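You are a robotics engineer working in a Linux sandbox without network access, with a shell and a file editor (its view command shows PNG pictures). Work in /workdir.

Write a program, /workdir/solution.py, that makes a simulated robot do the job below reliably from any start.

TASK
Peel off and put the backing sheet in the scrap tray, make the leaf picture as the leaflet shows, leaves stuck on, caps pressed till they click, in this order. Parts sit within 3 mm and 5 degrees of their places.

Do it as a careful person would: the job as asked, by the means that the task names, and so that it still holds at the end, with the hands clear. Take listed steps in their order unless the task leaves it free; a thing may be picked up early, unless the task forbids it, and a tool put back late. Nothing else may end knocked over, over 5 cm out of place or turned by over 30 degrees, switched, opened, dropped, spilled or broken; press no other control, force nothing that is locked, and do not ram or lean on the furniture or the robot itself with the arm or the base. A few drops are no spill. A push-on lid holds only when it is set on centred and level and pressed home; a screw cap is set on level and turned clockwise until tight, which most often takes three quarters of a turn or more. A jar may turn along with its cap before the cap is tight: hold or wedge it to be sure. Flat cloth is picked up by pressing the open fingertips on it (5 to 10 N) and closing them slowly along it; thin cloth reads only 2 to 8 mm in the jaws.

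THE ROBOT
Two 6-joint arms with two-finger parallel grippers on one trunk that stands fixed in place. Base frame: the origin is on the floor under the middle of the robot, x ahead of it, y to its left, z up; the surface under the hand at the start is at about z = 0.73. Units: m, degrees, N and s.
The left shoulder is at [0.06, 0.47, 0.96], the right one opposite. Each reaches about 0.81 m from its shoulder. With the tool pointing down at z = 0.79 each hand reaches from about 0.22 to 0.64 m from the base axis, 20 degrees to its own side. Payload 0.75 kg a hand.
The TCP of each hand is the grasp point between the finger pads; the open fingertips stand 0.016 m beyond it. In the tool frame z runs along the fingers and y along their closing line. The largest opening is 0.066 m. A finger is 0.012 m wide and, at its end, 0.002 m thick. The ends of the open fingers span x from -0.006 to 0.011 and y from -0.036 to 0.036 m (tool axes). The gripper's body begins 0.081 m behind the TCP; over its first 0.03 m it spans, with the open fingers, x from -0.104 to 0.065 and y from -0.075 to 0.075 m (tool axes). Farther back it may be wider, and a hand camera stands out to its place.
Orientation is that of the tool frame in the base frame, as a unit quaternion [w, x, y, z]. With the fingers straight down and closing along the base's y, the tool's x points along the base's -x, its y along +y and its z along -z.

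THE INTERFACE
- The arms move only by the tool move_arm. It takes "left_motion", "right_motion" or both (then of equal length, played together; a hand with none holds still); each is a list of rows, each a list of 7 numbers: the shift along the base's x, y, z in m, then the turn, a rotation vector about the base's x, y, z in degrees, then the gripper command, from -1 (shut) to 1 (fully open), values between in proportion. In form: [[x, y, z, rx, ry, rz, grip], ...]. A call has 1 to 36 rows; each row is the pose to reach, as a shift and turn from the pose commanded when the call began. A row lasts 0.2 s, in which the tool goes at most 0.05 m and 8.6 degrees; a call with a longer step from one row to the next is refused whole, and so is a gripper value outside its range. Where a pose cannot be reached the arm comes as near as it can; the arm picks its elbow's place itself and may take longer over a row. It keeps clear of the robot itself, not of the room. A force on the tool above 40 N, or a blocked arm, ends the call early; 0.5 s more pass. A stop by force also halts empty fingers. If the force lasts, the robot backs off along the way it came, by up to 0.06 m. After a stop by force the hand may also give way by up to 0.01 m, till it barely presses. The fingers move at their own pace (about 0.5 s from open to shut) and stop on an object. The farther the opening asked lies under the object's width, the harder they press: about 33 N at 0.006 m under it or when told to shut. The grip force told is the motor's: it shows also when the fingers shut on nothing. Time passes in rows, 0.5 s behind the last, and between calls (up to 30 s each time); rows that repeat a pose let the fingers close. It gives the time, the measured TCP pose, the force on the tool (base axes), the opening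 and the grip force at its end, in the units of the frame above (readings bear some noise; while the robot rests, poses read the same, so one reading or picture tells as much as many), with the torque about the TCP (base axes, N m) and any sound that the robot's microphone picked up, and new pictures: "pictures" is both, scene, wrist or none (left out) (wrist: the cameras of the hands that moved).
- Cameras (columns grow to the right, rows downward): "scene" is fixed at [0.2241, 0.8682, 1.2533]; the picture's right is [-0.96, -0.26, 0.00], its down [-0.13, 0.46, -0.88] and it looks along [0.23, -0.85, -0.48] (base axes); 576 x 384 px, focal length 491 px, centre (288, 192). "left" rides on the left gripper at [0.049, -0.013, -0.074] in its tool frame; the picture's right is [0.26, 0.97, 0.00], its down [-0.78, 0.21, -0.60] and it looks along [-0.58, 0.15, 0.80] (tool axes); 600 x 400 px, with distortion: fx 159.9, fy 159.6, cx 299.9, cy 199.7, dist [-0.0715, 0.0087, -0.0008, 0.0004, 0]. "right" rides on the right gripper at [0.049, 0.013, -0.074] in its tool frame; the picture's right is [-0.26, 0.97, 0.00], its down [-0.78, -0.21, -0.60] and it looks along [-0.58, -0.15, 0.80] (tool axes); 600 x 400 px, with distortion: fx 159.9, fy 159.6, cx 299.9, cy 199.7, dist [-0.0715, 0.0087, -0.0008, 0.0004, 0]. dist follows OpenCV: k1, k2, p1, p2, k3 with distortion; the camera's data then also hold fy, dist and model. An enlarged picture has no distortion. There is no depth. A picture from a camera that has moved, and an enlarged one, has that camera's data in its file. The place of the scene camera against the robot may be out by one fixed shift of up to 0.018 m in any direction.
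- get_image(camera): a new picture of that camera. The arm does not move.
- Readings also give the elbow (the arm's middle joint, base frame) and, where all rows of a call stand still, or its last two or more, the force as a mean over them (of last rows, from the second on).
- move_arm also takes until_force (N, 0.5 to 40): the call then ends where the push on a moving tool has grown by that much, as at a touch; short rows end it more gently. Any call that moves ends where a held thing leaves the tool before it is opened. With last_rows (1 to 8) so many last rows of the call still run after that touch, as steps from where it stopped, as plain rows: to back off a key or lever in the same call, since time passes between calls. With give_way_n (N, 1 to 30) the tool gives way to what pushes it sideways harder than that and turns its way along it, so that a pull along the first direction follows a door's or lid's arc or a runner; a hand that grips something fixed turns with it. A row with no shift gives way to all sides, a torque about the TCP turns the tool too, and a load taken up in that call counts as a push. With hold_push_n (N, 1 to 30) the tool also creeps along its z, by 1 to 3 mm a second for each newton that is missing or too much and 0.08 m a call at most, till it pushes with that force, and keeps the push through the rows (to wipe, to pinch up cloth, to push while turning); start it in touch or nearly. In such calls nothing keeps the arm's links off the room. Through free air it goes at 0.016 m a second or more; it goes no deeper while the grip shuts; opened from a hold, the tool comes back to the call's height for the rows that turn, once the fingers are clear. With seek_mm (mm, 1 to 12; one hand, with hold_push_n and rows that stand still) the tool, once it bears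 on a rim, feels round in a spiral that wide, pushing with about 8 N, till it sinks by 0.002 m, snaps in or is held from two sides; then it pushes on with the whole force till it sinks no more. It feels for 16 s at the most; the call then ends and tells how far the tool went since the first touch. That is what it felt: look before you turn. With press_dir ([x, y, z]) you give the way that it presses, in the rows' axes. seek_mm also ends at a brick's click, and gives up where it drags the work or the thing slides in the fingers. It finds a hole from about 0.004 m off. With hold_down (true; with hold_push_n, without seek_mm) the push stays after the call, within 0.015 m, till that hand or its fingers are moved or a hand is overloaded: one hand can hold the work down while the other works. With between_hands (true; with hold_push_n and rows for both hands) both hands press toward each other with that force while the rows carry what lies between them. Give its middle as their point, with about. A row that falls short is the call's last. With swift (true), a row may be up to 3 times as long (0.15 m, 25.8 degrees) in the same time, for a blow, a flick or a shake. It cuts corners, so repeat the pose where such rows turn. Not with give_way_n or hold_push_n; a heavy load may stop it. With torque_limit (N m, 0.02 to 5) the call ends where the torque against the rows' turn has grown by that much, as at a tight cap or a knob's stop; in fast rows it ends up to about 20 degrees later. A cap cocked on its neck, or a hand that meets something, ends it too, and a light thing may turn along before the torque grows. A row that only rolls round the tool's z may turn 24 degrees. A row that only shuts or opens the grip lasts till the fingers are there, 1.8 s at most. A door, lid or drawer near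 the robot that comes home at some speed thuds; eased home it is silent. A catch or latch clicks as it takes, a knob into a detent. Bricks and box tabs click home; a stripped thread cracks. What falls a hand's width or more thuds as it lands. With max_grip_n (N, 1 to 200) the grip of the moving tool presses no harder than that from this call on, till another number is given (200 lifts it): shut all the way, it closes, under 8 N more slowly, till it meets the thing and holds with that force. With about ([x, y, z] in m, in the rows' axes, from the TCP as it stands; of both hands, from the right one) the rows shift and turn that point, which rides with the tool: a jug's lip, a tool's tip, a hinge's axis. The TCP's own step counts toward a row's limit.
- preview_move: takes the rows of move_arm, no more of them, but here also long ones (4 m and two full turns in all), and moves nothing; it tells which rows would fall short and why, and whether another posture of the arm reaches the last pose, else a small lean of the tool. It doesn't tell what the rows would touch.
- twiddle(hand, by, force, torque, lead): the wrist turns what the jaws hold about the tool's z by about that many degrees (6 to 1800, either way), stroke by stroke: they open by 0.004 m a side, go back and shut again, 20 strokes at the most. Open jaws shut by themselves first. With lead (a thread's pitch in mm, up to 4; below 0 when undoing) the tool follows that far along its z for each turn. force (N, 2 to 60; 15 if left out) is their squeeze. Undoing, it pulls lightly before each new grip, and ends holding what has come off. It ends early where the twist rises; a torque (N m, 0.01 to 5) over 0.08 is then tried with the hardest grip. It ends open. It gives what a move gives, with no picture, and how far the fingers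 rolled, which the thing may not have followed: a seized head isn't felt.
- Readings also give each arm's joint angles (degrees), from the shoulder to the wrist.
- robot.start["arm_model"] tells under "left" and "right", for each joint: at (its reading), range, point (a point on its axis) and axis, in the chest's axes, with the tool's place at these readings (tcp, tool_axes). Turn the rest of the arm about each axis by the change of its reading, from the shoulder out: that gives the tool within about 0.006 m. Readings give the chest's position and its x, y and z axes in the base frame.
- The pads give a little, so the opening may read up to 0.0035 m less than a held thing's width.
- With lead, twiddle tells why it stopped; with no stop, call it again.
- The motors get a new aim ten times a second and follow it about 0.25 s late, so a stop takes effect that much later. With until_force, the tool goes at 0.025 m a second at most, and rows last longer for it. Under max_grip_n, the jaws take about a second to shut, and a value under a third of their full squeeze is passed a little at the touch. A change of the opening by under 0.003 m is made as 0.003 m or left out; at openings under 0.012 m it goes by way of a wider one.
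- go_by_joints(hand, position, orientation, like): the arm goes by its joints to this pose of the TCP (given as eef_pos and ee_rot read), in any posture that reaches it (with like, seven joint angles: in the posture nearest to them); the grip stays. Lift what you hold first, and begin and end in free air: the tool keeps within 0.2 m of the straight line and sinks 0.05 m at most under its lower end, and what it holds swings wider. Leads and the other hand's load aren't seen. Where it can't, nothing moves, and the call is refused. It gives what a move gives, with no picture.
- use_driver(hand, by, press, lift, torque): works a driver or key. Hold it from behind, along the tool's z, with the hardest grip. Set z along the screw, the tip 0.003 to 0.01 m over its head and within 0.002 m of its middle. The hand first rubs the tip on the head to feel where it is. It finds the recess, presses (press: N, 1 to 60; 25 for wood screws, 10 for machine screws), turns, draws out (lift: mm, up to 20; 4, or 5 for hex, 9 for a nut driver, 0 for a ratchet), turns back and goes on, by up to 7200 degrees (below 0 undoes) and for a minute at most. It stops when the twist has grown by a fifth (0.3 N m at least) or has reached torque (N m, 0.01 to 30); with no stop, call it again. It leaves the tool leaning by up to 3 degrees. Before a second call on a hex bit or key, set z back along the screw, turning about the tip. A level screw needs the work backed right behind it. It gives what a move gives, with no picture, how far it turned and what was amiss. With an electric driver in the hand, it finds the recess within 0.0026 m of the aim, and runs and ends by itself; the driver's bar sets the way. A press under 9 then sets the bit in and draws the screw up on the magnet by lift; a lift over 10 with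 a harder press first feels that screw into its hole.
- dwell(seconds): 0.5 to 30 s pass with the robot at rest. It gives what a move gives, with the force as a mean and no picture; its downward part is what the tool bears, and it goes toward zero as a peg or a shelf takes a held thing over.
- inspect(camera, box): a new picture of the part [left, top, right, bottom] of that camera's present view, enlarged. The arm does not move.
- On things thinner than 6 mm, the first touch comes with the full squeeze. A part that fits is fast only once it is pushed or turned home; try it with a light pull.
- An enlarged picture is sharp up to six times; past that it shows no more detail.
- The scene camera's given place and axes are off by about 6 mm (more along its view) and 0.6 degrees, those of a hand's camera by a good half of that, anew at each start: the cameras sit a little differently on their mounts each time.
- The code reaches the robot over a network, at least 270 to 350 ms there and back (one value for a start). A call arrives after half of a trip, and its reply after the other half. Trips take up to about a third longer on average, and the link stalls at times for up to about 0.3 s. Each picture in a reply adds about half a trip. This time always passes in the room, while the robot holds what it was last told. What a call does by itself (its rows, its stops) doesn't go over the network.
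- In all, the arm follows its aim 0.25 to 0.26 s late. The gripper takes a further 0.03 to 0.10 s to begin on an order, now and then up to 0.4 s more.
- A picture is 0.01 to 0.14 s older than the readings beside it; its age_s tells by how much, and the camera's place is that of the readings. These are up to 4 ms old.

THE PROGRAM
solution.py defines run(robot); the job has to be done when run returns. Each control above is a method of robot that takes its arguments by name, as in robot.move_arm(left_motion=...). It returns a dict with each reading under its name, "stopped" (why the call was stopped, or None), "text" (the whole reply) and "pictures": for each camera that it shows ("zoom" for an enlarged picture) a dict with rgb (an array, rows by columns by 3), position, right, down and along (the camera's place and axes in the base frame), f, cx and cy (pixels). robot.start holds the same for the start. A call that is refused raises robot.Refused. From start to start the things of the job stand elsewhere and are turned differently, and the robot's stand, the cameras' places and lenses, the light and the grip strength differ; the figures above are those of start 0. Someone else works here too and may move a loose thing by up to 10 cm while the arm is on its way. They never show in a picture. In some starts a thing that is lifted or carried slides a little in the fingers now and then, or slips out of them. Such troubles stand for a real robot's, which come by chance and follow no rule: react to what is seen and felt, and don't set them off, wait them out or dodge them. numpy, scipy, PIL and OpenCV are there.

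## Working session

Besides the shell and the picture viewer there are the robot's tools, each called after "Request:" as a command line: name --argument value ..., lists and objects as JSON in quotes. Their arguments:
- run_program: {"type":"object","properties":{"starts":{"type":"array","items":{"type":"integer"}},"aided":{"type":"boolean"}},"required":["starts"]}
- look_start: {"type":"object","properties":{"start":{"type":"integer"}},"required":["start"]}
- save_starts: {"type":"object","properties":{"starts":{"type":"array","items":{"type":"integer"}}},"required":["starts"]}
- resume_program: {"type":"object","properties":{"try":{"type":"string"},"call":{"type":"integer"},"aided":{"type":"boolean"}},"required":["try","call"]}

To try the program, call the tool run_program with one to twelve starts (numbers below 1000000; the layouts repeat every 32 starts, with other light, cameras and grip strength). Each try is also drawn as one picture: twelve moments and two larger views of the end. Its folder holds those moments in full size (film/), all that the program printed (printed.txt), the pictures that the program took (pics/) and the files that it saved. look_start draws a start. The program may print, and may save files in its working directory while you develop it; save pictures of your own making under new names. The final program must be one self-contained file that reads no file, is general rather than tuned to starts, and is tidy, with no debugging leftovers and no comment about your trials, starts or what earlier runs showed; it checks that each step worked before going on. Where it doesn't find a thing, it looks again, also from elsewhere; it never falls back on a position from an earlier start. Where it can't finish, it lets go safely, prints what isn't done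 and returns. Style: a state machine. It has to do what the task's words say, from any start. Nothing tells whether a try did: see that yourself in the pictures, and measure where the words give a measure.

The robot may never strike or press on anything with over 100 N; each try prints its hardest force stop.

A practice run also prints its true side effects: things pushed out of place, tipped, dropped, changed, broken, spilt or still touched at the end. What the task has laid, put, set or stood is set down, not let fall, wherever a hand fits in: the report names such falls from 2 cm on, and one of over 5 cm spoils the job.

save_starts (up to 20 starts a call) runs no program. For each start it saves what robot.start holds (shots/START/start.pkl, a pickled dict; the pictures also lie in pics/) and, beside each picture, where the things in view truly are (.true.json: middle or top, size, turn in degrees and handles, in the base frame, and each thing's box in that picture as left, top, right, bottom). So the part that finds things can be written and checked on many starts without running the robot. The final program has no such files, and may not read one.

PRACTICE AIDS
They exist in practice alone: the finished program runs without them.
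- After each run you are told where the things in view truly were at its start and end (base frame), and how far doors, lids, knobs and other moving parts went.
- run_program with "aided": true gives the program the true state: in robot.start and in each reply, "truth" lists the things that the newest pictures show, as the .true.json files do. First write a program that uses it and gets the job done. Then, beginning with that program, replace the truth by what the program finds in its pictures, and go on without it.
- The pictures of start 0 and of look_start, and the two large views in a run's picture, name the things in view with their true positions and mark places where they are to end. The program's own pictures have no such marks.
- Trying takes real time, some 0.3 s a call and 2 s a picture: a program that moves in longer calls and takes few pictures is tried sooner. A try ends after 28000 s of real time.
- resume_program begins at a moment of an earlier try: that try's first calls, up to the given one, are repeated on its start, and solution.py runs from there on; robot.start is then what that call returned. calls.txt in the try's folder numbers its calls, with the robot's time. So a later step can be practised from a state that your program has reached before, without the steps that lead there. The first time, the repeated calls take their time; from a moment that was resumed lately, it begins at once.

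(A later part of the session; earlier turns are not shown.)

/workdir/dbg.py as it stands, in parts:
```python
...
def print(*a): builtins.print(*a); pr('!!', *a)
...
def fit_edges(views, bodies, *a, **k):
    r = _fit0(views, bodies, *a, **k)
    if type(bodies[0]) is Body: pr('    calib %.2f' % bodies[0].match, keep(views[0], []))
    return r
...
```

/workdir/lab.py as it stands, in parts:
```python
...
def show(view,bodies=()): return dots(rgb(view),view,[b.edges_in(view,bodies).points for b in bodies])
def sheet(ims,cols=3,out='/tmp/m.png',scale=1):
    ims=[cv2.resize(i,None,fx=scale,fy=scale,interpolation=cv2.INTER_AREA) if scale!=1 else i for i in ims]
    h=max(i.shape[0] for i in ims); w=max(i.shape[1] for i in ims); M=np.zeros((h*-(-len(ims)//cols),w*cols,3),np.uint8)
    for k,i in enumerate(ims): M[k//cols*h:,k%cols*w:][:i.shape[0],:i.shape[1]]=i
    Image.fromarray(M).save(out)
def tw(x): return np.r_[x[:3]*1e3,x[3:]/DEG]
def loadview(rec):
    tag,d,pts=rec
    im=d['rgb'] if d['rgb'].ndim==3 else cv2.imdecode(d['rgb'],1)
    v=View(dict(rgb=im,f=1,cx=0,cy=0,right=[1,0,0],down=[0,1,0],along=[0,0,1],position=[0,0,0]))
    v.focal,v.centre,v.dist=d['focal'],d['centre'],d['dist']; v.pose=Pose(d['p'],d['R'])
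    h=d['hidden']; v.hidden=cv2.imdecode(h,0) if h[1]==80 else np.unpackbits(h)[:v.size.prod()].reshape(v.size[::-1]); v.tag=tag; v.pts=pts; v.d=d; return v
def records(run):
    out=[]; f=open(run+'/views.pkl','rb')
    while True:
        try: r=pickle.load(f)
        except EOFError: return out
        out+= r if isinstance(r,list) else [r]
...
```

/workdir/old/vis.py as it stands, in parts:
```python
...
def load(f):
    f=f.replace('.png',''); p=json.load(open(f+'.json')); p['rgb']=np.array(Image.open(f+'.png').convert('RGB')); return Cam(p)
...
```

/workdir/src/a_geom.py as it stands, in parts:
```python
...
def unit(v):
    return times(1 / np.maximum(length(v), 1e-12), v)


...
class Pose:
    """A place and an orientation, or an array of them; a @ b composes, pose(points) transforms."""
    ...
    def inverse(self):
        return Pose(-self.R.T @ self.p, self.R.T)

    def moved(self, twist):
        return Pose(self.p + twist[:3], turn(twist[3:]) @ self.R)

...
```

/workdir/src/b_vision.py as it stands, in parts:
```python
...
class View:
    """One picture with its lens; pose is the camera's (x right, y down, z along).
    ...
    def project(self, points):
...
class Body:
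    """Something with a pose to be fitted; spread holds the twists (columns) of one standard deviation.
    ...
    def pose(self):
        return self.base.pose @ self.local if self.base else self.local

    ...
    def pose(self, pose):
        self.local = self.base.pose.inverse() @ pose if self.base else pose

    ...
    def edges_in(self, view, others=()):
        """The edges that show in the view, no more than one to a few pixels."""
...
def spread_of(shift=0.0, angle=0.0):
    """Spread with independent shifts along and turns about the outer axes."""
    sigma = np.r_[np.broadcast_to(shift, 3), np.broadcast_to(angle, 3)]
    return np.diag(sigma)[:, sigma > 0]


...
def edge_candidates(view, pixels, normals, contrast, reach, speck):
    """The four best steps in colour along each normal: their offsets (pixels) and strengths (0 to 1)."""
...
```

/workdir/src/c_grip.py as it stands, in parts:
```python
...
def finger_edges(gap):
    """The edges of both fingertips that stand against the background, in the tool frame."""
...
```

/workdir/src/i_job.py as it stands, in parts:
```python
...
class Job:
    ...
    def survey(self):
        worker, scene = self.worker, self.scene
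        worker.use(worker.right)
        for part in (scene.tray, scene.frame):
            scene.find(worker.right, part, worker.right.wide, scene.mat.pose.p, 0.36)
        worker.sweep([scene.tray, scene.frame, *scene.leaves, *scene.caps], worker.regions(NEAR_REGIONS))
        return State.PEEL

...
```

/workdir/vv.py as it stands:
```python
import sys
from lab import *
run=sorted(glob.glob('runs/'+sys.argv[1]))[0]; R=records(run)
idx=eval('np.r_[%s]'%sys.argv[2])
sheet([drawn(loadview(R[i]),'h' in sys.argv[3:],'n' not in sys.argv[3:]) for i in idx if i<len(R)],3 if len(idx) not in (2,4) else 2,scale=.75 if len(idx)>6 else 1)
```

```bash
cd /workdir && cat > lg.sh <<'P'
#!/bin/bash
grep -v -E " look |nofind" runs/$1/out.txt | cut -c1-${2:-190}
P
chmod +x lg.sh; ./lg.sh 037_start11 | sed -n '14,200p'; grep calib runs/037_start23/out.txt | head -5; python vv.py '037_start23' 0:5 n
```

```text
PEEL c45 t63.4 
  REACH_FOR c45 t63.4 pin left cost 0.08 tilt 0>0 head 42>42 to [-123. -123.   21.] y40 l0
  SLID [-2.   0.3  0.   0.   0.   0.1] foil[418  82 751]/0/0
  REACH_FOR c71 t102.8 backing sheet right cost 0.39 tilt 0>0 head -43>-43 to [-42. -39.   6.] y0 l0
    picked gap 0.0 [ -0.    2.8 -24.2 -17.5   0.    0. ]
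    find scrap tray 0.97/121 [   0. -245.   19.] y0 l0 0.1s
    find backing sheet 0.85/131 [  -1. -247.    5.] y0 l0 0.2s
LAY_LEAF c97 t148.0 
  REACH_FOR c97 t148.0 red leaf left cost 0.07 tilt 0>0 head -12>26 to [-2.  1. 12.] y26 l0
    find red leaf 0.71/97 [-170.   45.   13.] y-12 l0 0.2s
    picked gap 0.0488 [ 0.2 -0.4 -0.5  0.  -0.1  0.4]
    placed red leaf 0.28 [-0.8 -0.  -0. ]
     press 12 [-0.1  0.1  0.8  0.3  0.2 -0.1] [-7.2, 6.2, 19.2]
    placed red leaf 0.28 [-0.8 -0.2  0.1]
LAY_LEAF c146 t214.2 
  REACH_FOR c146 t214.2 green leaf left cost 0.27 tilt 12>12 head 33>-7 to [ -2. -82.  12.] y-25 l0
    find green leaf 0.69/106 [-170.  135.   13.] y15 l0 0.2s
    picked gap 0.0563 [ 0.   0.  -0.7  0.4 -0.   0.2]
    placed green leaf 0.50 [-1.3  0.8 -0.2]
     press 12 [-0.3 -0.   0.6 -0.2 -0.2  0. ] [5.1, -4.9, 19.4]
    placed green leaf 0.48 [-1.3  0.5 -0.2]
LAY_LEAF c202 t287.9 
  REACH_FOR c202 t287.9 orange leaf left cost 0.03 tilt 0>0 head -60>-27 to [-84.  -0.  12.] y40 l0
    find orange leaf 0.55/107 [-170. -135.   13.] y8 l0 0.2s
    picked gap 0.0542 [-0.8 -0.3  0.2  0.4 -1.  -0.1]
    placed orange leaf 0.37 [-0.9  0.6 -0.2]
     press 12 [ 0.   0.2  0.6 -0.1 -0.1 -0. ] [4.5, -4.9, 21.2]
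    placed orange leaf 0.36 [-0.9  0.6 -0.3]
LAY_LEAF c257 t359.9 
  REACH_FOR c257 t359.9 purple leaf left cost 0.04 tilt 0>0 head -18>-32 to [-83. -82.  12.] y-35 l0
    find purple leaf 0.69/98 [-170.  -45.   13.] y-20 l0 0.2s
    picked gap 0.0486 [-0.1  0.7  0.4 -0.4  0.4  0.5]
    placed purple leaf 0.21 [-0.6  0.2  0.1]
     press 12 [-0.5 -1.5  0.6 -0.4  0.2  0. ] [-6.0, 7.5, 19.6]
    placed purple leaf 0.25 [-0.7  0.2  0.1]
LAY_LEAF c303 t420.2 
LAY_FRAME c303 t420.2 
  REACH_FOR c303 t420.2 frame left cost 0.04 tilt 0>0 head 4>3 to [-42. -41.  14.] y0 l0
    find frame 0.64/265 [ -1. 250.   7.] y2 l0 0.1s
    picked gap 0.0111 [ 0.2 -0.1 -0.   0.1 -0.5  0.3]
    sink 14 [ 0.3  0.1 17.5 -0.1 -0.2 -0.1] [ 0.2 -0.4  1.  -0.1 -0.3  0. ]
PRESS_CAP c358 t487.9 
  REACH_FOR c358 t487.9 cap left cost 0.04 tilt -6>-6 head -30>-38 to [-126.   41.   20.] y-40 l0
    find cap 0.83/51 [-177.  201.    5.] y-2 l0 0.3s
    picked gap 0.0139 [-0.   0.   0.5  0.   0.2 -0.1]
    sink 11 [ 0.2  0.1  9.2 -0.2  0.3 -0.2] [-0.1  0.2  1.4 -0.2  0.5 -0.2]
   REPLY 406 548.4 ['heard: snap']
     press 18 [-0.9  0.5 -0.6  0.2  0.1 -0. ] [3.5, -2.8, 18.8]
PRESS_CAP c411 t553.6 
  REACH_FOR c411 t553.6 cap right cost 0.09 tilt -6>-6 head 0>-18 to [-125. -125.   20.] y-20 l0
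    find cap 0.58/34 [-193. -245.    6.] y117 l27 0.3s
!! Setback: the cap lies otherwise than it seemed
  BACK_OFF c417 t566.5 
PRESS_CAP c418 t569.5 
  REACH_FOR c418 t569.5 cap right cost 0.11 tilt -18>-30 head -59>-40 to [-138. -231.    7.] y137 l15
    find cap 0.36/49 [-194. -246.    5.] y-2 l0 0.3s
!! Setback: the cap lies otherwise than it seemed
  BACK_OFF c421 t576.4 
PRESS_CAP c422 t579.4 
  REACH_FOR c422 t579.4 cap right cost 0.09 tilt -6>-6 head -10>-18 to [-126. -123.   20.] y-20 l0
    find cap 0.46/52 [-194. -244.    7.] y119 l32 0.3s
!! Setback: the cap lies otherwise than it seemed
  BACK_OFF c425 t584.8 
PRESS_CAP c426 t587.8 
  REACH_FOR c426 t587.8 cap right cost 0.25 tilt -18>-30 head -63>-40 to [-138. -231.    7.] y141 l20
    find cap 0.38/49 [-193. -246.    5.] y-2 l0 0.3s
!! Setback: the cap lies otherwise than it seemed
  BACK_OFF c429 t594.2 
PRESS_CAP c430 t597.2 
  REACH_FOR c430 t597.2 cap right cost 0.09 tilt -6>-6 head -10>-18 to [-126. -123.   20.] y-20 l0
    find cap 0.46/51 [-192. -246.    7.] y-177 l34 0.3s
!! Setback: the cap lies otherwise than it seemed
  BACK_OFF c433 t602.6 
PRESS_CAP c434 t605.6 
  REACH_FOR c434 t605.6 cap right cost 0.09 tilt -6>-30 head -11>-40 to [-138. -231.    6.] y151 l10
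    find cap 0.83/50 [-193. -246.    5.] y-2 l0 0.3s
!! Setback: the cap lies otherwise than it seemed
  BACK_OFF c437 t610.2 
PRESS_CAP c438 t613.2 
  REACH_FOR c438 t613.2 cap right cost 0.09 tilt -6>-6 head -10>-18 to [-125. -123.   20.] y-20 l0
    find cap 0.83/51 [-193. -246.    5.] y-2 l0 0.3s
    picked gap 0.0138 [-0.5 -0.   0.2  0.  -0.  -0. ]
    sink 9 [ 0.3 -0.3  9.5  0.1 -0.   0.1] [-0.3  0.1  1.3  0.3  0.1 -0. ]
   REPLY 482 665.6 ['heard: snap']
     press 18 [-1.  -0.5 -0.9 -0.2  0.1  0. ] [-3.1, -5.5, 22.7]
PRESS_CAP c487 t671.0 
  REACH_FOR c487 t671.0 cap left cost 0.20 tilt -24>-24 head 0>62 to [41. 42. 20.] y60 l0
    find cap 0.87/48 [-234.    1.    5.] y-2 l0 0.3s
    picked gap 0.0138 [-0.5  0.  -0.7 -0.3 -0.5  0.8]
    sink 7 [ 0.2 -0.   9.3 -0.2  0.7 -0.4] [ 0.5 -0.8  1.4 -0.2  0.9 -0.3]
   REPLY 551 752.2 ['heard: snap']
     press 18 [-0.5  0.   0.5  0.2 -0.3 -0.3] [-5.9, 0.6, 11.0]
PRESS_CAP c556 t757.4 
  REACH_FOR c556 t757.4 frame left cost 0.04 tilt 0>0 head 2>2 to [-60. 120.  14.] y0 l0
  SLID [-1.5  1.7  0.   0.   0.   0.2] foil[399 244 751]/0/1
  REACH_FOR c604 t822.6 cap left cost 0.04 tilt -6>-6 head -20>-28 to [22. 39. 20.] y-30 l0
    find cap 0.79/51 [-161.  240.    5.] y-2 l0 0.3s
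    picked gap 0.0138 [-1.9  0.   0.5 -0.  -0.7  0.2]
    sink 3 [0.2 0.2 9.3 0.2 0.9 0.3] [ 0.7 -0.2  8.8  0.1  0.7  0. ]
    sink 10 [ 0.4 -0.7 10.2  0.  -0.3 -0.1] [ 0.3 -0.5  0.5  0.1 -0.4 -0.2]
     press 18 [ 0.8 -0.4  0.5 -0.3 -0.6  0. ] [8.8, -6.4, 7.3]
   REPLY 681 915.2 ['heard: snap']
     press 26 [-0.7  1.  -2.4  0.3  0.  -0.3] [-9.1, 6.9, 27.2]
PRESS_CAP c686 t920.5 
CENTRE_PANEL c686 t920.5 
  REACH_FOR c690 t927.2 frame left cost 0.03 tilt 0>0 head 3>2 to [-0. -0. 14.] y0 l0
  SLID [ 1.5  0.2  0.   0.   0.  -0. ] foil[461 121 751]/0/0
CENTRE_PANEL c731 t982.3 
  REACH_FOR c735 t987.9 frame left cost 0.03 tilt 0>0 head 2>2 to [-0. -0. 14.] y0 l0
  SLID [-0.3 -0.7  0.   0.   0.   0.1] foil[460 121 751]/0/0
CENTRE_PANEL c780 t1044.3 
CHECK c784 t1049.8 
    placed red leaf 0.18 [-0.5 -0.1  0.1]
    placed green leaf 0.43 [-1.   0.8 -0.2]
    placed orange leaf 0.36 [-0.8  0.7 -0.2]
    placed purple leaf 0.27 [-0.8  0.2  0.1]
    placed frame 0.13 [-0.3 -0.2  0.1]
!! The leaf picture is finished.
END t 1054.4 calls 785 real 685 cpu 68
    calib 0.67 0
    calib 0.67 1
    calib 0.67 2
    calib 0.66 3
    calib 0.62 4
```

View /tmp/m.png

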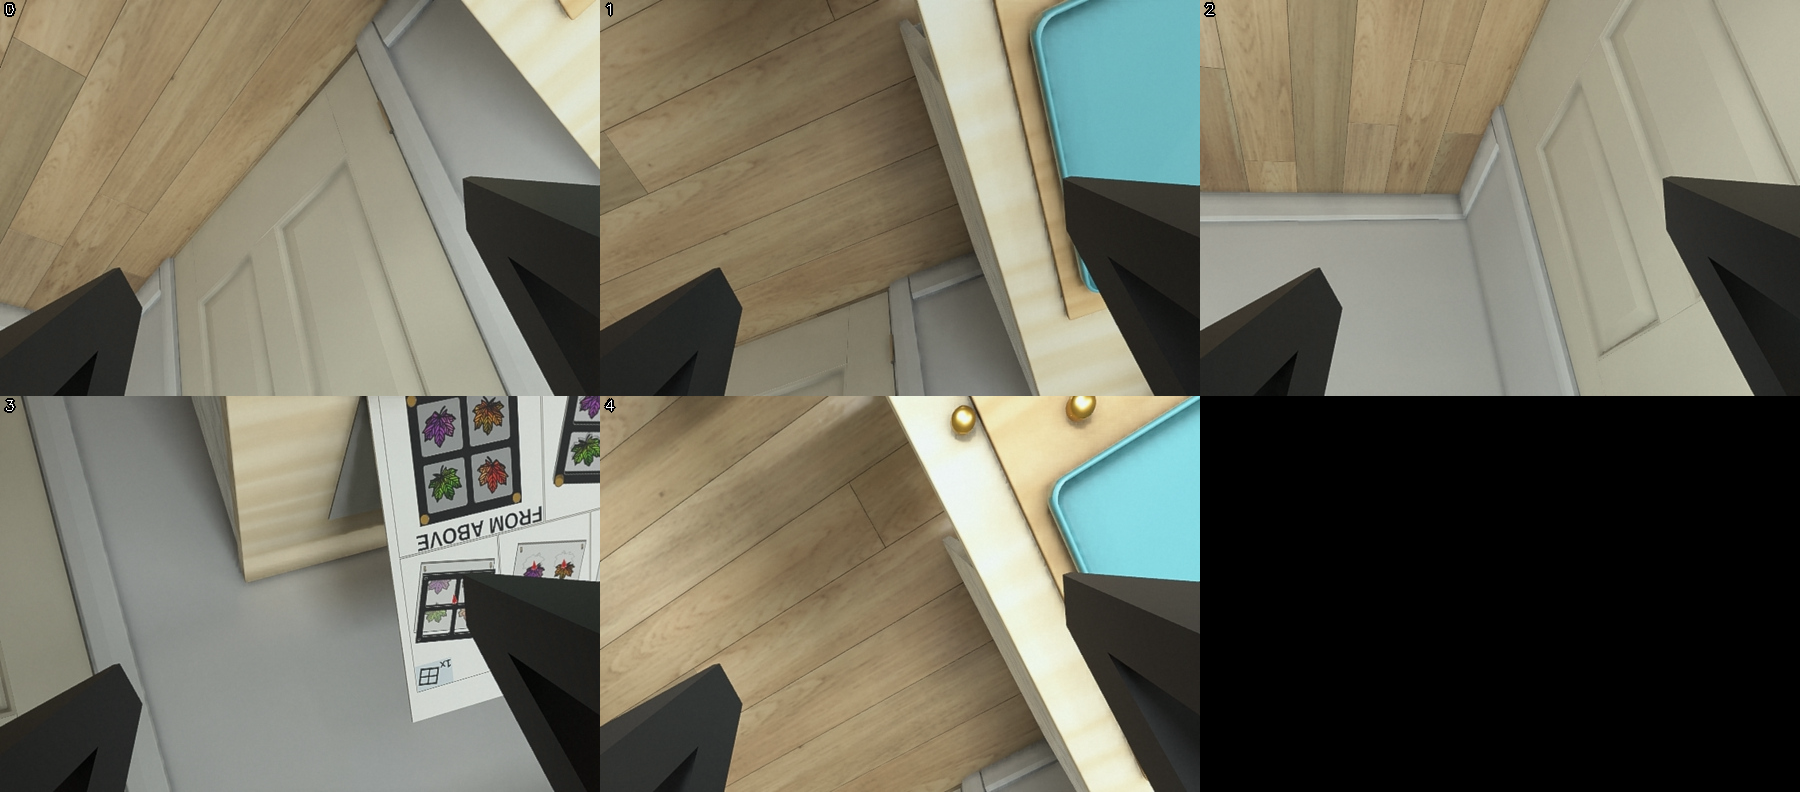

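```bash
cd /workdir && cat > c1.py <<'P'
from lab import *
import sys
ims=[]
for run,idx in (('037_start23',2),('037_start11',0),('037_start3',0)):
    R=records('runs/'+run); v=loadview(R[idx]); f=Body(Pose(),outline=finger_edges(0.066))
    print(run,'cam',v.pose.p*1e3,v.focal)
    e=f.edges_in(v); px=v.project(e.points); t=unit(v.project(e.points+1e-5*e.tangents)-px); n=t[:,::-1]*[1,-1]; n*=np.sign(((v.project(e.points+1e-5*e.outward)-px)*n).sum(1))[:,None]
    w,s=edge_candidates(v,px,n,f.contrast,8,0)
    print(len(e),np.round(w[:,0],1)); print(np.round(s[:,0],1))
    im=show(v,[f]); ims+=[cv2.resize(im[230:396,20:220],None,fx=2.4,fy=2.4),cv2.resize(im[150:316,400:600],None,fx=2.4,fy=2.4)]
sheet(ims[::2]+ims[1::2],3)
P
python c1.py; python - <<'P'
import pickle,numpy as np
for n in (23,11,3,0):
    s=pickle.load(open(f'/workdir/shots/{n}/start.pkl','rb')); p=s['pictures']['right']; print(n,s['right_finger_gap'],{k:p[k] for k in p if k!='rgb'}, np.array(p['position'])-s['right_eef_pos'])
P
```

```text
037_start23 cam [ 46.69  13.04 -70.3 ] [502.4 502.4]
52 [ 0.4  0.3  0.4  0.3  0.4  0.2 -0.7 -0.7 -0.6 -0.5 -0.4 -0.4 -0.5 -0.5 -0.4 -0.4 -0.3 -0.2 -0.2 -0.1 -0.1 -0.   0.1  0.2  0.3  0.3  0.4  0.4  0.5  0.5  0.5  3.5  3.5  3.6  3.6  3.6  3.7  3.7  3.8
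  3.7  3.7  3.8  0.4  0.3  0.2  0.2  0.1  0.1  0.  -0.1 -0.1 -0.2]
[1. 1. 1. 1. 1. 1. 1. 1. 1. 1. 1. 1. 1. 1. 1. 1. 1. 1. 1. 1. 1. 1. 1. 1. 1. 1. 1. 1. 1. 1. 1. 1. 1. 1. 1. 1. 1. 1. 1. 1. 1. 1. 1. 1. 1. 1. 1. 1. 1. 1. 1. 1.]
037_start11 cam [ 47.19  10.03 -77.88] [502.4 502.4]
56 [-0.7 -0.7 -0.5 -0.6 -0.6 -0.4 -0.3 -0.4 -0.3 -0.4 -0.2 -0.1  0.2  0.2  0.3  0.4  0.4  0.4  0.5  0.5  0.6  0.6  0.9  1.1  0.6  1.1  0.4  0.6  0.3  0.5  0.3  0.3  0.2  0.3  0.4  0.4  0.3  0.4  0.3
  0.3  0.4  0.3  0.4  0.2 -0.2 -0.1 -0.1 -0.1  0.   0.1  0.1  0.1  0.1  0.2  0.2  0.2]
[1. 1. 1. 1. 1. 1. 1. 1. 1. 1. 1. 1. 1. 1. 1. 1. 1. 1. 1. 1. 1. 1. 1. 1. 1. 1. 1. 1. 1. 1. 1. 1. 1. 1. 1. 1. 1. 1. 1. 1. 1. 1. 1. 1. 1. 1. 1. 1. 1. 1. 1. 1. 1. 1. 1. 1.]
037_start3 cam [ 46.02  11.59 -70.03] [502.4 502.4]
52 [-1.2 -1.  -1.1 -1.  -0.8 -0.9 -0.7 -0.7 -0.7 -0.6 -0.6 -0.6 -0.3 -0.2 -0.2 -0.1  0.6 -0.2  0.1  0.2  0.2  0.4  0.4  0.5  0.2  0.3  0.3  0.3  0.3  0.4  0.3  0.7  0.7  0.7  0.6  0.4  0.3  0.3  0.2
  0.1  0.   0.3  0.3  0.3  0.2  0.2  0.1  0.1  0.1  0.   0.   0. ]
[1. 1. 1. 1. 1. 1. 1. 1. 1. 1. 1. 1. 1. 1. 1. 1. 1. 1. 1. 1. 1. 1. 1. 1. 1. 1. 1. 1. 1. 1. 1. 1. 1. 1. 1. 1. 1. 1. 1. 1. 1. 1. 1. 1. 1. 1. 1. 1. 1. 1. 1. 1.]
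23 0.066 {'position': array([ 0.2755, -0.1267,  1.1341]), 'right': array([ 0.2513,  0.9678, -0.015 ]), 'down': array([ 0.7816, -0.1938,  0.5928]), 'along': array([ 0.5708, -0.1608, -0.8052]), 'f': 159.9, 'cx': 299.9, 'cy': 199.7, 'fy': 159.6, 'dist': array([-0.0715,  0.0087, -0.0008,  0.0004,  0.    ]), 'model': 'radial', 'age_s': 0.042} [-0.0479  0.0146  0.0744]
11 0.066 {'position': array([ 0.2386, -0.0078,  1.0906]), 'right': array([ 0.2514,  0.9677, -0.0167]), 'down': array([ 0.7812, -0.1927,  0.5939]), 'along': array([ 0.5716, -0.1624, -0.8043]), 'f': 159.9, 'cx': 299.9, 'cy': 199.7, 'fy': 159.6, 'dist': array([-0.0715,  0.0087, -0.0008,  0.0004,  0.    ]), 'model': 'radial', 'age_s': 0.04} [-0.0485  0.013   0.0743]
3 0.0661 {'position': array([ 0.2953, -0.0629,  1.0559]), 'right': array([ 0.2513,  0.9677, -0.0175]), 'down': array([ 0.7833, -0.1928,  0.591 ]), 'along': array([ 0.5685, -0.1622, -0.8065]), 'f': 159.9, 'cx': 299.9, 'cy': 199.7, 'fy': 159.6, 'dist': array([-0.0715,  0.0087, -0.0008,  0.0004,  0.    ]), 'model': 'radial', 'age_s': 0.014} [-0.0487  0.0137  0.0741]
0 0.066 {'position': array([ 0.2944, -0.0699,  1.0863]), 'right': array([ 0.2523,  0.9675, -0.0139]), 'down': array([ 0.7805, -0.195 ,  0.594 ]), 'along': array([ 0.572 , -0.1608, -0.8043]), 'f': 159.9, 'cx': 299.9, 'cy': 199.7, 'fy': 159.6, 'dist': array([-0.0715,  0.0087, -0.0008,  0.0004,  0.    ]), 'model': 'radial', 'age_s': 0.111} [-0.0476  0.0136  0.0743]
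```

View /tmp/m.png

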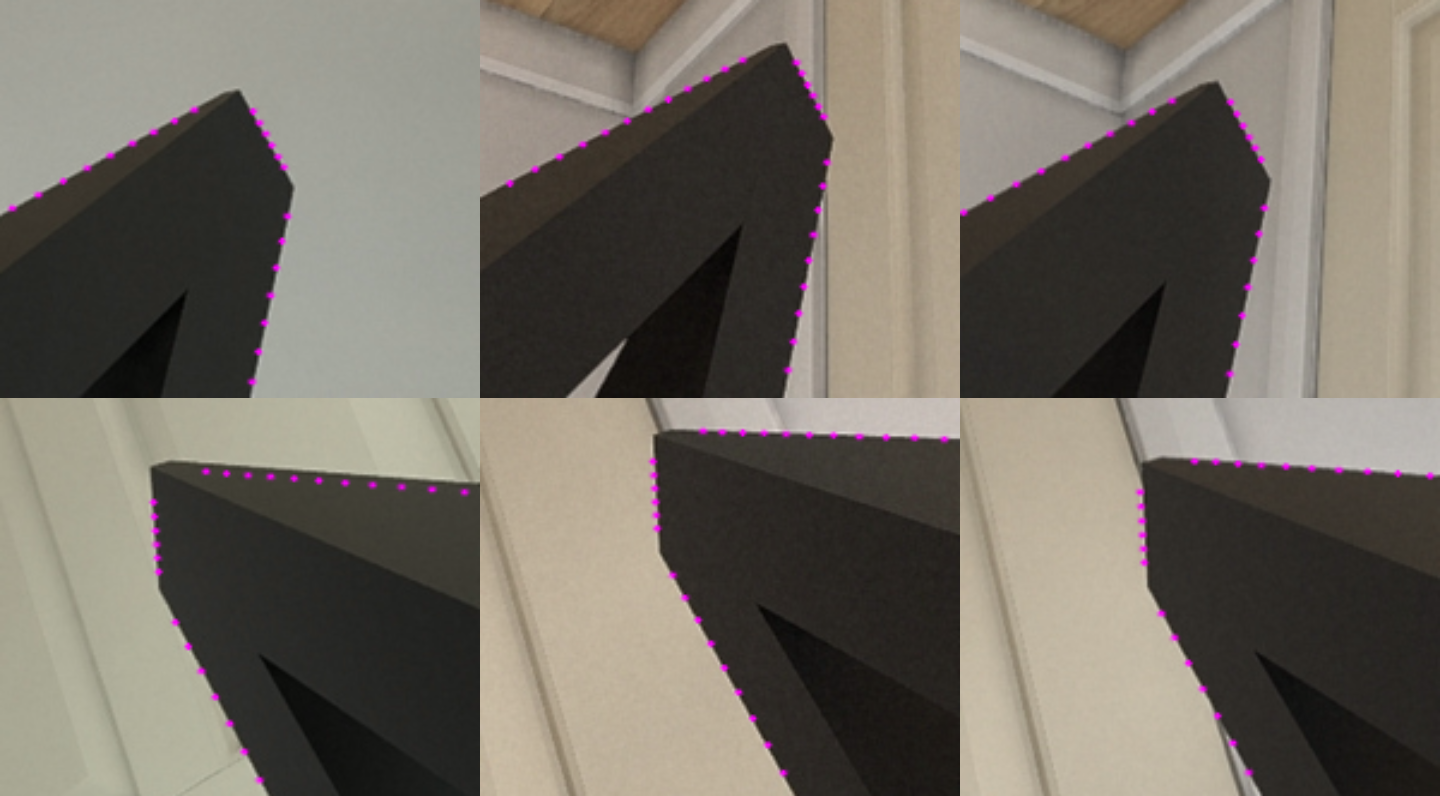

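```bash
cd /workdir && cat > c2.py <<'P'
from lab import *
from scipy.optimize import least_squares
def told(side):
    s=1 if side=='right' else -1
    P=pickle.load(open('shots/0/start.pkl','rb')); p=P['pictures'][side]; v=View(p)
    return Pose(P[side+'_eef_pos'],Rotation.from_quat(np.roll(P[side+'_ee_rot'],-1)).as_matrix()).inverse()@v.told
for run,idx in (('037_start23',2),('037_start23',0),('037_start11',0),('037_start3',0),('037_start11',7),('037_start3',7)):
    R=records('runs/'+run)
    if idx==7: idx=[i for i,r in enumerate(R) if not r[2]][1]
    v=loadview(R[idx]); f=Body(Pose(),outline=finger_edges(0.066)); p0=v.pose
    e=f.edges_in(v); px=v.project(e.points); t=unit(v.project(e.points+1e-5*e.tangents)-px); n=t[:,::-1]*[1,-1]; n*=np.sign(((v.project(e.points+1e-5*e.outward)-px)*n).sum(1))[:,None]
    w,s=edge_candidates(v,px,n,f.contrast,8,0); tgt=px+w[:,:1]*n
    print(run,idx,p0.p*1e3)
    for sr in (0.004,0.008,0.03):
        def res(x):
            v.pose=p0.moved(x[:6]*np.r_[[.003]*3,[sr]*3]); return np.r_[(((v.project(e.points)-tgt)*n).sum(1)+x[6]*0.5)/1.0,x]
        r=least_squares(res,np.zeros(7)); print('  ',sr,tw(r.x[:6]*np.r_[[.003]*3,[sr]*3]),r.x[6]*.5,'rms',r.fun[:-7].std())
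P
python c2.py; grep -n -i -E "focal|lens" old/*.py old/*/*.py 2>/dev/null | head
```

```text
037_start23 2 [ 46.69  13.04 -70.3 ]
   0.004 [-0.25  0.6   0.42  0.09 -0.12  0.48] 0.6432774174234207 rms 0.29429099078034054
   0.008 [-0.24  1.09  0.58  0.33 -0.19  0.63] 0.5954975266669191 rms 0.1858157607201425
   0.03 [-0.28  1.48  0.69  0.51 -0.21  0.75] 0.5589728750761386 rms 0.146813053733241
037_start23 0 [ 46.67  13.06 -70.34]
   0.004 [-0.23  0.57  0.43  0.09 -0.13  0.46] 0.6375970406059058 rms 0.2841110630365449
   0.008 [-0.21  1.03  0.59  0.31 -0.2   0.6 ] 0.5919077922204542 rms 0.18162232102329412
   0.03 [-0.23  1.4   0.7   0.49 -0.23  0.71] 0.5571410503462009 rms 0.1461458506954072
037_start11 0 [ 47.19  10.03 -77.88]
   0.004 [-0.13  0.33  0.51  0.17  0.03  0.1 ] 0.6170995888563202 rms 0.23123417988762504
   0.008 [-0.22  0.66  0.54  0.32  0.07  0.19] 0.6083386955424761 rms 0.188657140045934
   0.03 [-0.32  0.94  0.55  0.45  0.13  0.26] 0.6016578217930225 rms 0.1725547825951388
037_start3 0 [ 46.02  11.59 -70.03]
   0.004 [-0.04  0.24  0.75  0.15 -0.1   0.08] 0.6244145171246784 rms 0.22174162954566579
   0.008 [ 0.    0.48  0.83  0.27 -0.15  0.15] 0.6000741649478016 rms 0.18992921704692187
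   0.03 [ 0.01  0.66  0.89  0.36 -0.18  0.2 ] 0.5819698580327942 rms 0.18333324543737822
037_start11 7 [ 49.02  -7.36 -70.24]
   0.004 [ 0.38  0.17  0.1   0.03 -0.31  0.08] 0.14702083682491823 rms 1.337173943335804
   0.008 [ 0.83  0.49  0.33  0.16 -0.65  0.19] 0.14108729074288104 rms 1.3099961905040882
   0.03 [ 1.32  0.97  0.56  0.37 -1.01  0.35] 0.14693673962919138 rms 1.295990848876347
037_start3 7 [ 42.37 -13.95 -73.8 ]
   0.004 [-0.06 -0.28  0.85 -0.13 -0.08 -0.12] 0.7557942394734004 rms 0.5724028101758176
   0.008 [-0.02 -0.49  0.94 -0.24 -0.13 -0.18] 0.7414498399475107 rms 0.5623762640349956
   0.03 [-0.01 -0.64  1.   -0.31 -0.16 -0.22] 0.7322721526331935 rms 0.5604639621124555
old/dbg.py:24:    VIEWS.append((tag, dict(rgb=view.rgb, focal=view.focal, centre=view.centre, dist=view.dist, size=view.size, p=view.pose.p, R=view.pose.R, hidden=np.packbits(view.hidden)),
old/lab.py:25:        v=View.__new__(View); v.rgb=d['rgb']; v.colour=with_blueness(v.rgb.astype(np.float32)); v.focal,v.centre,v.dist,v.size=d['focal'],d['centre'],d['dist'],d['size']; v.pose=Pose(d['p'],d['R'])
old/src4/b_vision.py:13:    """One picture with its lens; pose is the camera's (x right, y down, z along).
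old/src4/b_vision.py:20:        self.focal = np.array([picture["f"], picture.get("fy", picture["f"])], float)
old/src4/b_vision.py:40:        return np.stack([x * k + dx, y * k + dy], -1) * self.focal + self.centre
old/src4/b_vision.py:46:        seen = (np.asarray(pixels, float) - self.centre) / self.focal
old/src4/b_vision.py:75:        width = 2 * margin * self.focal[0] / max(np.linalg.norm(local, axis=1).mean(), 0.08)
old/src4/b_vision.py:214:        grain = np.maximum(np.clip(view.focal[0] / 700, 0.7, 1.3), scale * (0.0002 + body.speck / 10))
```

```bash
cd /workdir && cat > c3.py <<'P'
from lab import *
P=pickle.load(open('shots/0/start.pkl','rb'))
def told(side):
    v=View(P['pictures'][side])
    return Pose(P[side+'_eef_pos'],Rotation.from_quat(np.roll(P[side+'_ee_rot'],-1)).as_matrix()).inverse()@v.told
V=[]
for run in ['036_start11','037_start23','037_start3','037_start11']:
    R=records('runs/'+run); V+=[(run,loadview(r)) for r in R if not r[2]][:3]
for run in ['034_start0']+['035_start%d'%s for s in (12,10,15,20,23,25,4)]:
    d=pickle.load(open(f'runs/{run}/survey.pkl','rb'))
    for o in d['out']:
        w,z=[View(dict(p,rgb=cv2.imdecode(p['rgb'],1))) for p in (o['pics'][0],o['pics'][-1])]
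        if abs(z.focal[0]-502)>3: continue
        z.pose=told(o['side'])@Pose(R=w.told.R.T@z.told.R); z.given=z.pose; V.append((run,z))
for run,v in V:
    side='right' if v.pose.p[1]>0 else 'left'
    if not hasattr(v,'given'): v.given=[z.given for r,z in V if hasattr(z,'given') and (z.given.p[1]>0)==(side=='right')][0]
    out=''
    for grow,sr in ((0,.004),(.00012,.004),(.00012,.007),(.00012,.01)):
        v.pose=v.given; e=finger_edges(.066); e.points=e.points+grow*e.outward
        m,f=Body(told(side),spread_of(.003,sr)),Body(Pose(),outline=e); fit_edges([v],[f],m); out+=' %.2f'%f.match
        if sr==.007: t=tw(m.pose-told(side))
    print(run,side,out,t)
P
python c3.py
```

```text
036_start11 right  0.83 0.96 0.97 0.97 [-1.01 -2.6  -3.2   0.17 -0.02  0.04]
036_start11 left  0.80 0.84 0.91 0.91 [ 0.49  5.12  4.62  0.13 -0.   -0.46]
037_start23 right  0.76 0.91 0.95 0.96 [-1.72  0.71  4.19 -0.12 -0.1   0.37]
037_start23 right  0.75 0.90 0.94 0.95 [-1.72  0.7   4.16 -0.13 -0.1   0.37]
037_start23 right  0.75 0.90 0.95 0.96 [-1.73  0.73  4.21 -0.11 -0.1   0.38]
037_start3 right  0.83 0.96 0.96 0.97 [-2.05 -1.25  4.83  0.11 -0.04 -0.03]
037_start3 left  0.77 0.90 0.93 0.93 [-5.93 -1.32  1.44  0.1  -0.17 -0.27]
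037_start11 right  0.82 0.95 0.97 0.97 [-1.   -2.56 -3.2   0.19 -0.02  0.05]
037_start11 left  0.81 0.84 0.91 0.91 [ 0.49  5.11  4.62  0.13 -0.   -0.47]
034_start0 right  0.70 0.89 0.92 0.95 [ 5.49  3.84 -4.18 -0.09  0.21 -0.24]
034_start0 right  0.56 0.88 0.92 0.95 [ 5.52  3.83 -4.18 -0.11  0.2  -0.24]
034_start0 left  0.81 0.90 0.92 0.93 [ 2.91  1.45 -4.08  0.02  0.09 -0.32]
034_start0 left  0.80 0.90 0.92 0.92 [ 2.96  1.49 -4.08  0.04  0.06 -0.3 ]
035_start12 right  0.84 0.91 0.91 0.91 [ 4.3   3.47 -3.37 -0.04  0.02 -0.06]
035_start12 right  0.92 0.94 0.94 0.94 [ 4.3   3.53 -3.37 -0.03  0.03 -0.04]
035_start12 left  0.64 0.75 0.76 0.77 [ 0.25  1.81 -2.58 -0.15  0.05 -0.06]
035_start12 left  0.78 0.86 0.86 0.86 [ 0.02  1.83 -2.73 -0.06 -0.03 -0.03]
035_start10 right  0.90 0.97 0.97 0.97 [-0.77  0.06  3.5  -0.07  0.01  0.11]
035_start10 right  0.83 0.91 0.91 0.92 [-0.66 -0.04  3.47 -0.1  -0.02  0.08]
035_start10 left  0.86 0.94 0.95 0.95 [-2.14 -0.71  0.19  0.16 -0.07 -0.19]
035_start10 left  0.82 0.90 0.91 0.91 [-2.11 -0.67  0.19  0.16 -0.03 -0.19]
035_start15 right  0.83 0.94 0.96 0.96 [-2.31 -0.93  1.08 -0.15  0.07  0.18]
035_start15 right  0.80 0.95 0.96 0.97 [-2.33 -0.89  1.09 -0.13  0.07  0.2 ]
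035_start15 left  0.81 0.93 0.93 0.93 [-1.38  0.37  0.94  0.01 -0.02 -0.07]
035_start15 left  0.81 0.92 0.92 0.92 [-1.36  0.4   0.97  0.   -0.   -0.05]
035_start20 right  0.78 0.84 0.84 0.84 [ 6.13  2.03 -2.36 -0.    0.11 -0.08]
035_start20 right  0.92 0.99 0.99 0.99 [ 6.14  2.01 -2.4  -0.01  0.1  -0.1 ]
035_start20 left  0.73 0.82 0.84 0.85 [ 2.23 -2.91  1.16  0.28  0.01 -0.06]
035_start20 left  0.79 0.86 0.88 0.89 [ 2.18 -2.92  1.09  0.29  0.04 -0.06]
035_start23 right  0.68 0.72 0.76 0.83 [-1.13  0.43  2.61 -0.01 -0.1   0.22]
035_start23 right  0.76 0.90 0.95 0.96 [-1.74  0.7   4.17 -0.14 -0.11  0.36]
035_start23 left  0.77 0.84 0.92 0.94 [-2.4   0.32  0.58  0.22 -0.25 -0.43]
035_start23 left  0.74 0.77 0.83 0.85 [-2.4   0.41  0.44  0.26 -0.22 -0.4 ]
035_start25 right  0.79 0.90 0.94 0.94 [-0.98 -1.73  1.5  -0.2   0.05  0.39]
035_start25 right  0.82 0.93 0.96 0.97 [-0.96 -1.79  1.51 -0.19  0.04  0.35]
035_start25 left  0.84 0.90 0.92 0.92 [ 2.26 -1.08  4.84  0.23  0.03 -0.2 ]
035_start25 left  0.68 0.70 0.68 0.69 [ 3.72 -0.31  1.34 -0.01  0.07  0.23]
035_start4 right  0.85 0.97 0.97 0.97 [-2.23 -4.26  2.28  0.05 -0.04  0.14]
035_start4 right  0.81 0.93 0.93 0.93 [-2.2  -4.26  2.27  0.08 -0.06  0.1 ]
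035_start4 left  0.81 0.91 0.93 0.94 [-2.64 -1.4   3.32  0.1  -0.17 -0.02]
035_start4 left  0.76 0.85 0.86 0.87 [-2.71 -1.4   3.25  0.09 -0.13 -0.02]
```

```bash
cd /workdir && grep -n -B3 -A1 -E "find cap 0\.[3-5]" runs/037_start11/out.txt | cut -c1-200 | head -40;  ./lg.sh 037_start3 | grep -v -E "press 12|find .* leaf" | sed -n '14,200p'
```

```text
127-PRESS_CAP c411 t553.6 
128-  REACH_FOR c411 t553.6 cap right cost 0.09 tilt -6>-6 head 0>-18 to [-125. -125.   20.] y-20 l0
129-      look 115 r [-1.9 -0.3 -0.1 -0.1  0.2 -0.1] a0.56 cap0.64/55 scr0.37/46 bac0.62/55 
130:    find cap 0.58/34 [-193. -245.    6.] y117 l27 0.3s
131-!! Setback: the cap lies otherwise than it seemed
--
133-PRESS_CAP c418 t569.5 
134-  REACH_FOR c418 t569.5 cap right cost 0.11 tilt -18>-30 head -59>-40 to [-138. -231.    7.] y137 l15
135-      look 117 r [ 1.   0.2 -1.  -0.1 -0.  -0.6] a0.53 scr0.00/27 bac0.96/32 cap0.48/76 
136:    find cap 0.36/49 [-194. -246.    5.] y-2 l0 0.3s
137-!! Setback: the cap lies otherwise than it seemed
--
139-PRESS_CAP c422 t579.4 
140-  REACH_FOR c422 t579.4 cap right cost 0.09 tilt -6>-6 head -10>-18 to [-126. -123.   20.] y-20 l0
141-      look 119 r [ 0.7 -0.1 -0.9 -0.  -0.1 -0.1] a0.56 scr0.24/46 bac0.60/47 cap0.76/73 
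142:    find cap 0.46/52 [-194. -244.    7.] y119 l32 0.3s
143-!! Setback: the cap lies otherwise than it seemed
--
145-PRESS_CAP c426 t587.8 
146-  REACH_FOR c426 t587.8 cap right cost 0.25 tilt -18>-30 head -63>-40 to [-138. -231.    7.] y141 l20
147-      look 121 r [ 0.2 -0.6 -0.9 -0.1  0.   0.1] a0.46 scr0.00/27 bac0.97/30 cap0.42/76 
148:    find cap 0.38/49 [-193. -246.    5.] y-2 l0 0.3s
149-!! Setback: the cap lies otherwise than it seemed
--
151-PRESS_CAP c430 t597.2 
152-  REACH_FOR c430 t597.2 cap right cost 0.09 tilt -6>-6 head -10>-18 to [-126. -123.   20.] y-20 l0
153-      look 123 r [-0.1 -0.1 -0.2  0.   0.3  0. ] a0.56 scr0.25/46 bac0.64/46 cap0.75/73 
154:    find cap 0.46/51 [-192. -246.    7.] y-177 l34 0.3s
155-!! Setback: the cap lies otherwise than it seemed
    picked gap 0.0 [ -0.   14.7 -49.2 -37.5   0.   -0. ]
    find scrap tray 0.97/116 [   3. -246.   19.] y0 l0 0.1s
    find backing sheet 0.85/130 [   3. -246.    5.] y1 l0 0.2s
LAY_LEAF c92 t142.9 
  REACH_FOR c92 t142.9 pin left cost 0.15 tilt 24>24 head -52>-52 to [-82. -84.  21.] y-48 l0
  SLID [-0.1  0.4  0.   0.   0.  -1.4] foil[558 124 751]/0/0
  REACH_FOR c116 t178.4 pin left cost 0.00 tilt 0>0 head -33>-32 to [-118.  111.   21.] y-28 l0
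  SLID [-1.8 -0.4  0.   0.   0.  -0.9] foil[526 152 751]/1/0
  REACH_FOR c143 t212.7 red leaf left cost 0.14 tilt 12>12 head -59>-21 to [ 6. 71. 12.] y26 l0
    picked gap 0.0563 [-0.5  0.3  0.2  0.  -0.  -0.1]
    placed red leaf 0.08 [ 0.2 -0.1  0.4]
    placed red leaf 0.06 [ 0.2 -0.1  0.3]
LAY_LEAF c184 t269.0 
  REACH_FOR c184 t269.0 green leaf left cost 0.40 tilt 18>18 head 10>-29 to [  8. -10.  12.] y-24 l0
    picked gap 0.0526 [-0.   0.1 -0.3 -0.   0.2 -0.2]
    placed green leaf 0.08 [-0.1  0.2 -0. ]
    placed green leaf 0.10 [-0.3  0.  -0. ]
LAY_LEAF c228 t328.7 
  REACH_FOR c228 t328.7 orange leaf left cost 0.13 tilt 18>18 head -65>-32 to [-75.  70.  12.] y41 l0
    picked gap 0.0545 [ 0.3 -1.2  0.4  0.3 -0.   0.4]
    placed orange leaf 0.40 [-1.2  0.2 -0.8]
    placed orange leaf 0.41 [-1.2  0.3 -0.7]
LAY_LEAF c267 t383.3 
  REACH_FOR c267 t383.3 purple leaf left cost 0.08 tilt 6>6 head -8>-22 to [-73. -12.  12.] y-34 l0
    picked gap 0.0491 [-0.4  0.1  0.3 -0.3 -0.1 -0.2]
    placed purple leaf 0.10 [-0.2 -0.1  0.5]
    placed purple leaf 0.15 [-0.4 -0.2  0.2]
LAY_LEAF c313 t444.0 
LAY_FRAME c313 t444.0 
  REACH_FOR c313 t444.0 frame left cost 0.06 tilt 6>6 head -1>-3 to [-32.  29.  14.] y1 l0
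    find frame 0.74/231 [ -0. 250.   7.] y2 l0 0.1s
    picked gap 0.0112 [-0.8  0.2 -0.  -0.2 -0.2 -0.1]
    sink 17 [ 0.4  0.2 17.6 -0.1  0.   0. ] [ 0.1  0.3  0.5 -0.1  0.2  0.2]
PRESS_CAP c379 t522.2 
  REACH_FOR c379 t522.2 cap left cost 0.00 tilt 0>0 head -20>-33 to [-116.  111.   20.] y-29 l0
    find cap 0.84/51 [-192.  240.    5.] y3 l0 0.3s
    picked gap 0.014 [-1.8  0.  -0.1 -0.  -0.2  0.1]
    sink 6 [-0.2  0.1  9.1  0.6  0.6 -0.4] [ 1.  -0.4  1.2  0.5  0.3  0.1]
   REPLY 418 572.0 ['heard: snap']
     press 18 [ 0.5  0.1  0.4 -0.5 -0.3  0.3] [5.1, -3.0, 10.2]
PRESS_CAP c423 t577.4 
  REACH_FOR c423 t577.4 cap right cost 0.41 tilt 36>36 head -40>47 to [-114.  -55.   20.] y51 l0
    find cap 0.46/74 [-203. -286.    5.] y-177 l180 0.3s
!! Setback: the cap lies otherwise than it seemed
  BACK_OFF c429 t590.8 
PRESS_CAP c430 t593.6 
  REACH_FOR c430 t593.6 cap right cost 0.09 tilt -30>42 head -50>-60 to [-162. -297.    8.] y-161 l108
    find cap 0.64/48 [-203. -286.    5.] y3 l0 0.4s
!! Setback: the cap lies otherwise than it seemed
  BACK_OFF c433 t600.5 
PRESS_CAP c434 t603.6 
  REACH_FOR c434 t603.6 cap right cost 0.44 tilt 36>36 head -40>47 to [-114.  -55.   20.] y51 l0
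    find cap 0.34/74 [-205. -285.    5.] y-177 l180 0.3s
!! Setback: the cap lies otherwise than it seemed
  BACK_OFF c437 t609.4 
PRESS_CAP c438 t612.3 
  REACH_FOR c438 t612.3 cap right cost 0.09 tilt -30>42 head -60>-60 to [-186. -264.    8.] y-157 l108
    find cap 0.61/48 [-205. -285.    5.] y3 l0 0.3s
!! Setback: the cap lies otherwise than it seemed
  BACK_OFF c441 t619.2 
PRESS_CAP c442 t622.1 
  REACH_FOR c442 t622.1 cap right cost 0.44 tilt 36>36 head -40>47 to [-114.  -55.   20.] y51 l0
    find cap 0.40/54 [-205. -285.    5.] y3 l0 0.3s
    picked gap 0.0139 [-0.4  0.  -0.   0.2  0.   0.2]
!! Setback: the panel doesn't show where it was
  BACK_OFF c474 t663.4 
PRESS_CAP c482 t678.4 
  REACH_FOR c482 t678.4 cap left cost 0.41 tilt 36>36 head -50>-53 to [ 53. 113.  20.] y-50 l0
    find cap 0.73/54 [-170. -210.    5.] y3 l0 0.6s
    picked gap 0.0139 [-0.4  0.   0.5 -0.   0.1 -0. ]
    sink 5 [ 0.2 -0.1  9.7  0.2  0.4 -0.5] [ 0.7  0.1  6.3 -0.2  0.5  0.5]
    sink 5 [-0.4  0.   9.7  0.2 -0.4  0.5] [ 0.1  0.8  6.  -0.  -0.5  0.6]
    sink 5 [ 0.3 -0.2  9.6  0.2  0.4 -0.4] [ 0.1 -0.3  6.5 -0.1  0.9  0.1]
    sink 5 [ 0.2 -0.2  9.9  0.5 -0.3  0.5] [-0.2 -2.3  8.8 -0.4 -0.7  0.5]
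    sink 13 [ 0.   0.4  9.3  0.4 -0.  -0.2] [0.2 0.2 1.2 0.1 0.1 0.7]
   REPLY 616 836.3 ['heard: snap']
     press 18 [-0.7  0.6 -1.3  0.2  0.2  0.2] [-6.0, 2.3, 21.0]
PRESS_CAP c621 t842.0 
  REACH_FOR c621 t842.0 cap left cost 0.67 tilt 12>12 head 0>-10 to [-210.   99.    5.] y-7 l0
    find cap 0.38/53 [-243.  119.   -4.] y3 l0 0.3s
    picked gap 0.014 [ 0.9 -0.  -0.3  0.  -0.   0.1]
    find cap 0.87/53 [-211.   98.    5.] y3 l0 0.8s
  REACH_FOR c650 t879.4 cap left cost 0.04 tilt 6>6 head -40>-43 to [-116.  -55.   20.] y-40 l0
    find cap 0.83/52 [-211.   98.    5.] y3 l0 0.3s
    picked gap 0.014 [ 0.3  0.   0.6 -0.  -0.1 -0.2]
    sink 8 [-0.  -0.2 10.2 -0.1  0.2 -0.1] [-0.8  0.3  0.9  0.1  0.4 -0.1]
   REPLY 684 925.8 ['heard: snap']
     press 18 [-1.1  0.5 -1.8 -0.1  0.  -0.1] [5.8, -5.6, 12.6]
PRESS_CAP c689 t931.0 
    find cap 0.90/52 [-203. -286.    5.] y3 l0 0.8s
  REACH_FOR c695 t942.3 frame left cost 0.06 tilt 6>6 head -3>-3 to [-60. 160.  14.] y-0 l0
  SLID [-0.9  1.3  0.   0.   0.   0.3] foil[499 284 750]/0/0
  REACH_FOR c743 t1008.3 cap right cost 0.00 tilt 0>0 head 50>50 to [-210. -165.    5.] y53 l0
    find cap 0.81/52 [-203. -286.    5.] y3 l0 0.3s
    picked gap 0.0139 [-0.  0.  0.  0.  0.  0.]
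    find cap 0.81/52 [-210. -164.    5.] y3 l0 0.8s
  REACH_FOR c788 t1063.7 cap left cost 0.12 tilt 18>18 head -60>-33 to [22. 79. 20.] y-30 l0
    find cap 0.85/54 [-210. -164.    5.] y3 l0 0.3s
    picked gap 0.0142 [ 1.5  0.  -0.3  0.1  0.6  0.3]
    sink 7 [ 0.  -0.1 10.  -0.4 -0.9  0.1] [ 0.3  0.6  1.2 -0.1 -0.9  0.4]
   REPLY 837 1131.0 ['heard: snap']
     press 18 [ 0.5  0.4 -1.4 -0.1  0.   0.4] [6.8, -2.8, 19.7]
PRESS_CAP c842 t1136.2 
CENTRE_PANEL c842 t1136.2 
  REACH_FOR c846 t1142.0 frame left cost 0.24 tilt 18>18 head -3>-3 to [-0.  0. 14.] y-0 l0
  SLID [ 0.  -0.5  0.   0.   0.  -0.5] foil[560 123 751]/-1/0
CENTRE_PANEL c892 t1203.2 
  REACH_FOR c896 t1209.2 frame left cost 0.19 tilt 24>24 head -4>-3 to [-0.  0. 14.] y-0 l0
  SLID [ 0.9  0.1  0.   0.   0.  -0.3] foil[560 124 751]/0/0
CENTRE_PANEL c946 t1269.9 
  REACH_FOR c950 t1276.1 frame left cost 0.19 tilt 24>24 head -4>-3 to [-0.  0. 14.] y-0 l0
  SLID [2.9 3.3 0.  0.  0.  1.7] foil[562 125 751]/1/0
CENTRE_PANEL c998 t1334.6 
CHECK c1002 t1340.7 
    placed red leaf 0.16 [0.5 0.1 0.6]
    placed green leaf 0.13 [-0.2  0.3 -0.1]
    placed orange leaf 0.42 [-1.2  0.5 -0.8]
    placed purple leaf 0.13 [-0.4 -0.   0.3]
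    placed frame 0.15 [-0.1  0.4 -0.1]
!! The leaf picture is finished.
END t 1345.6 calls 1003 real 865 cpu 83
```

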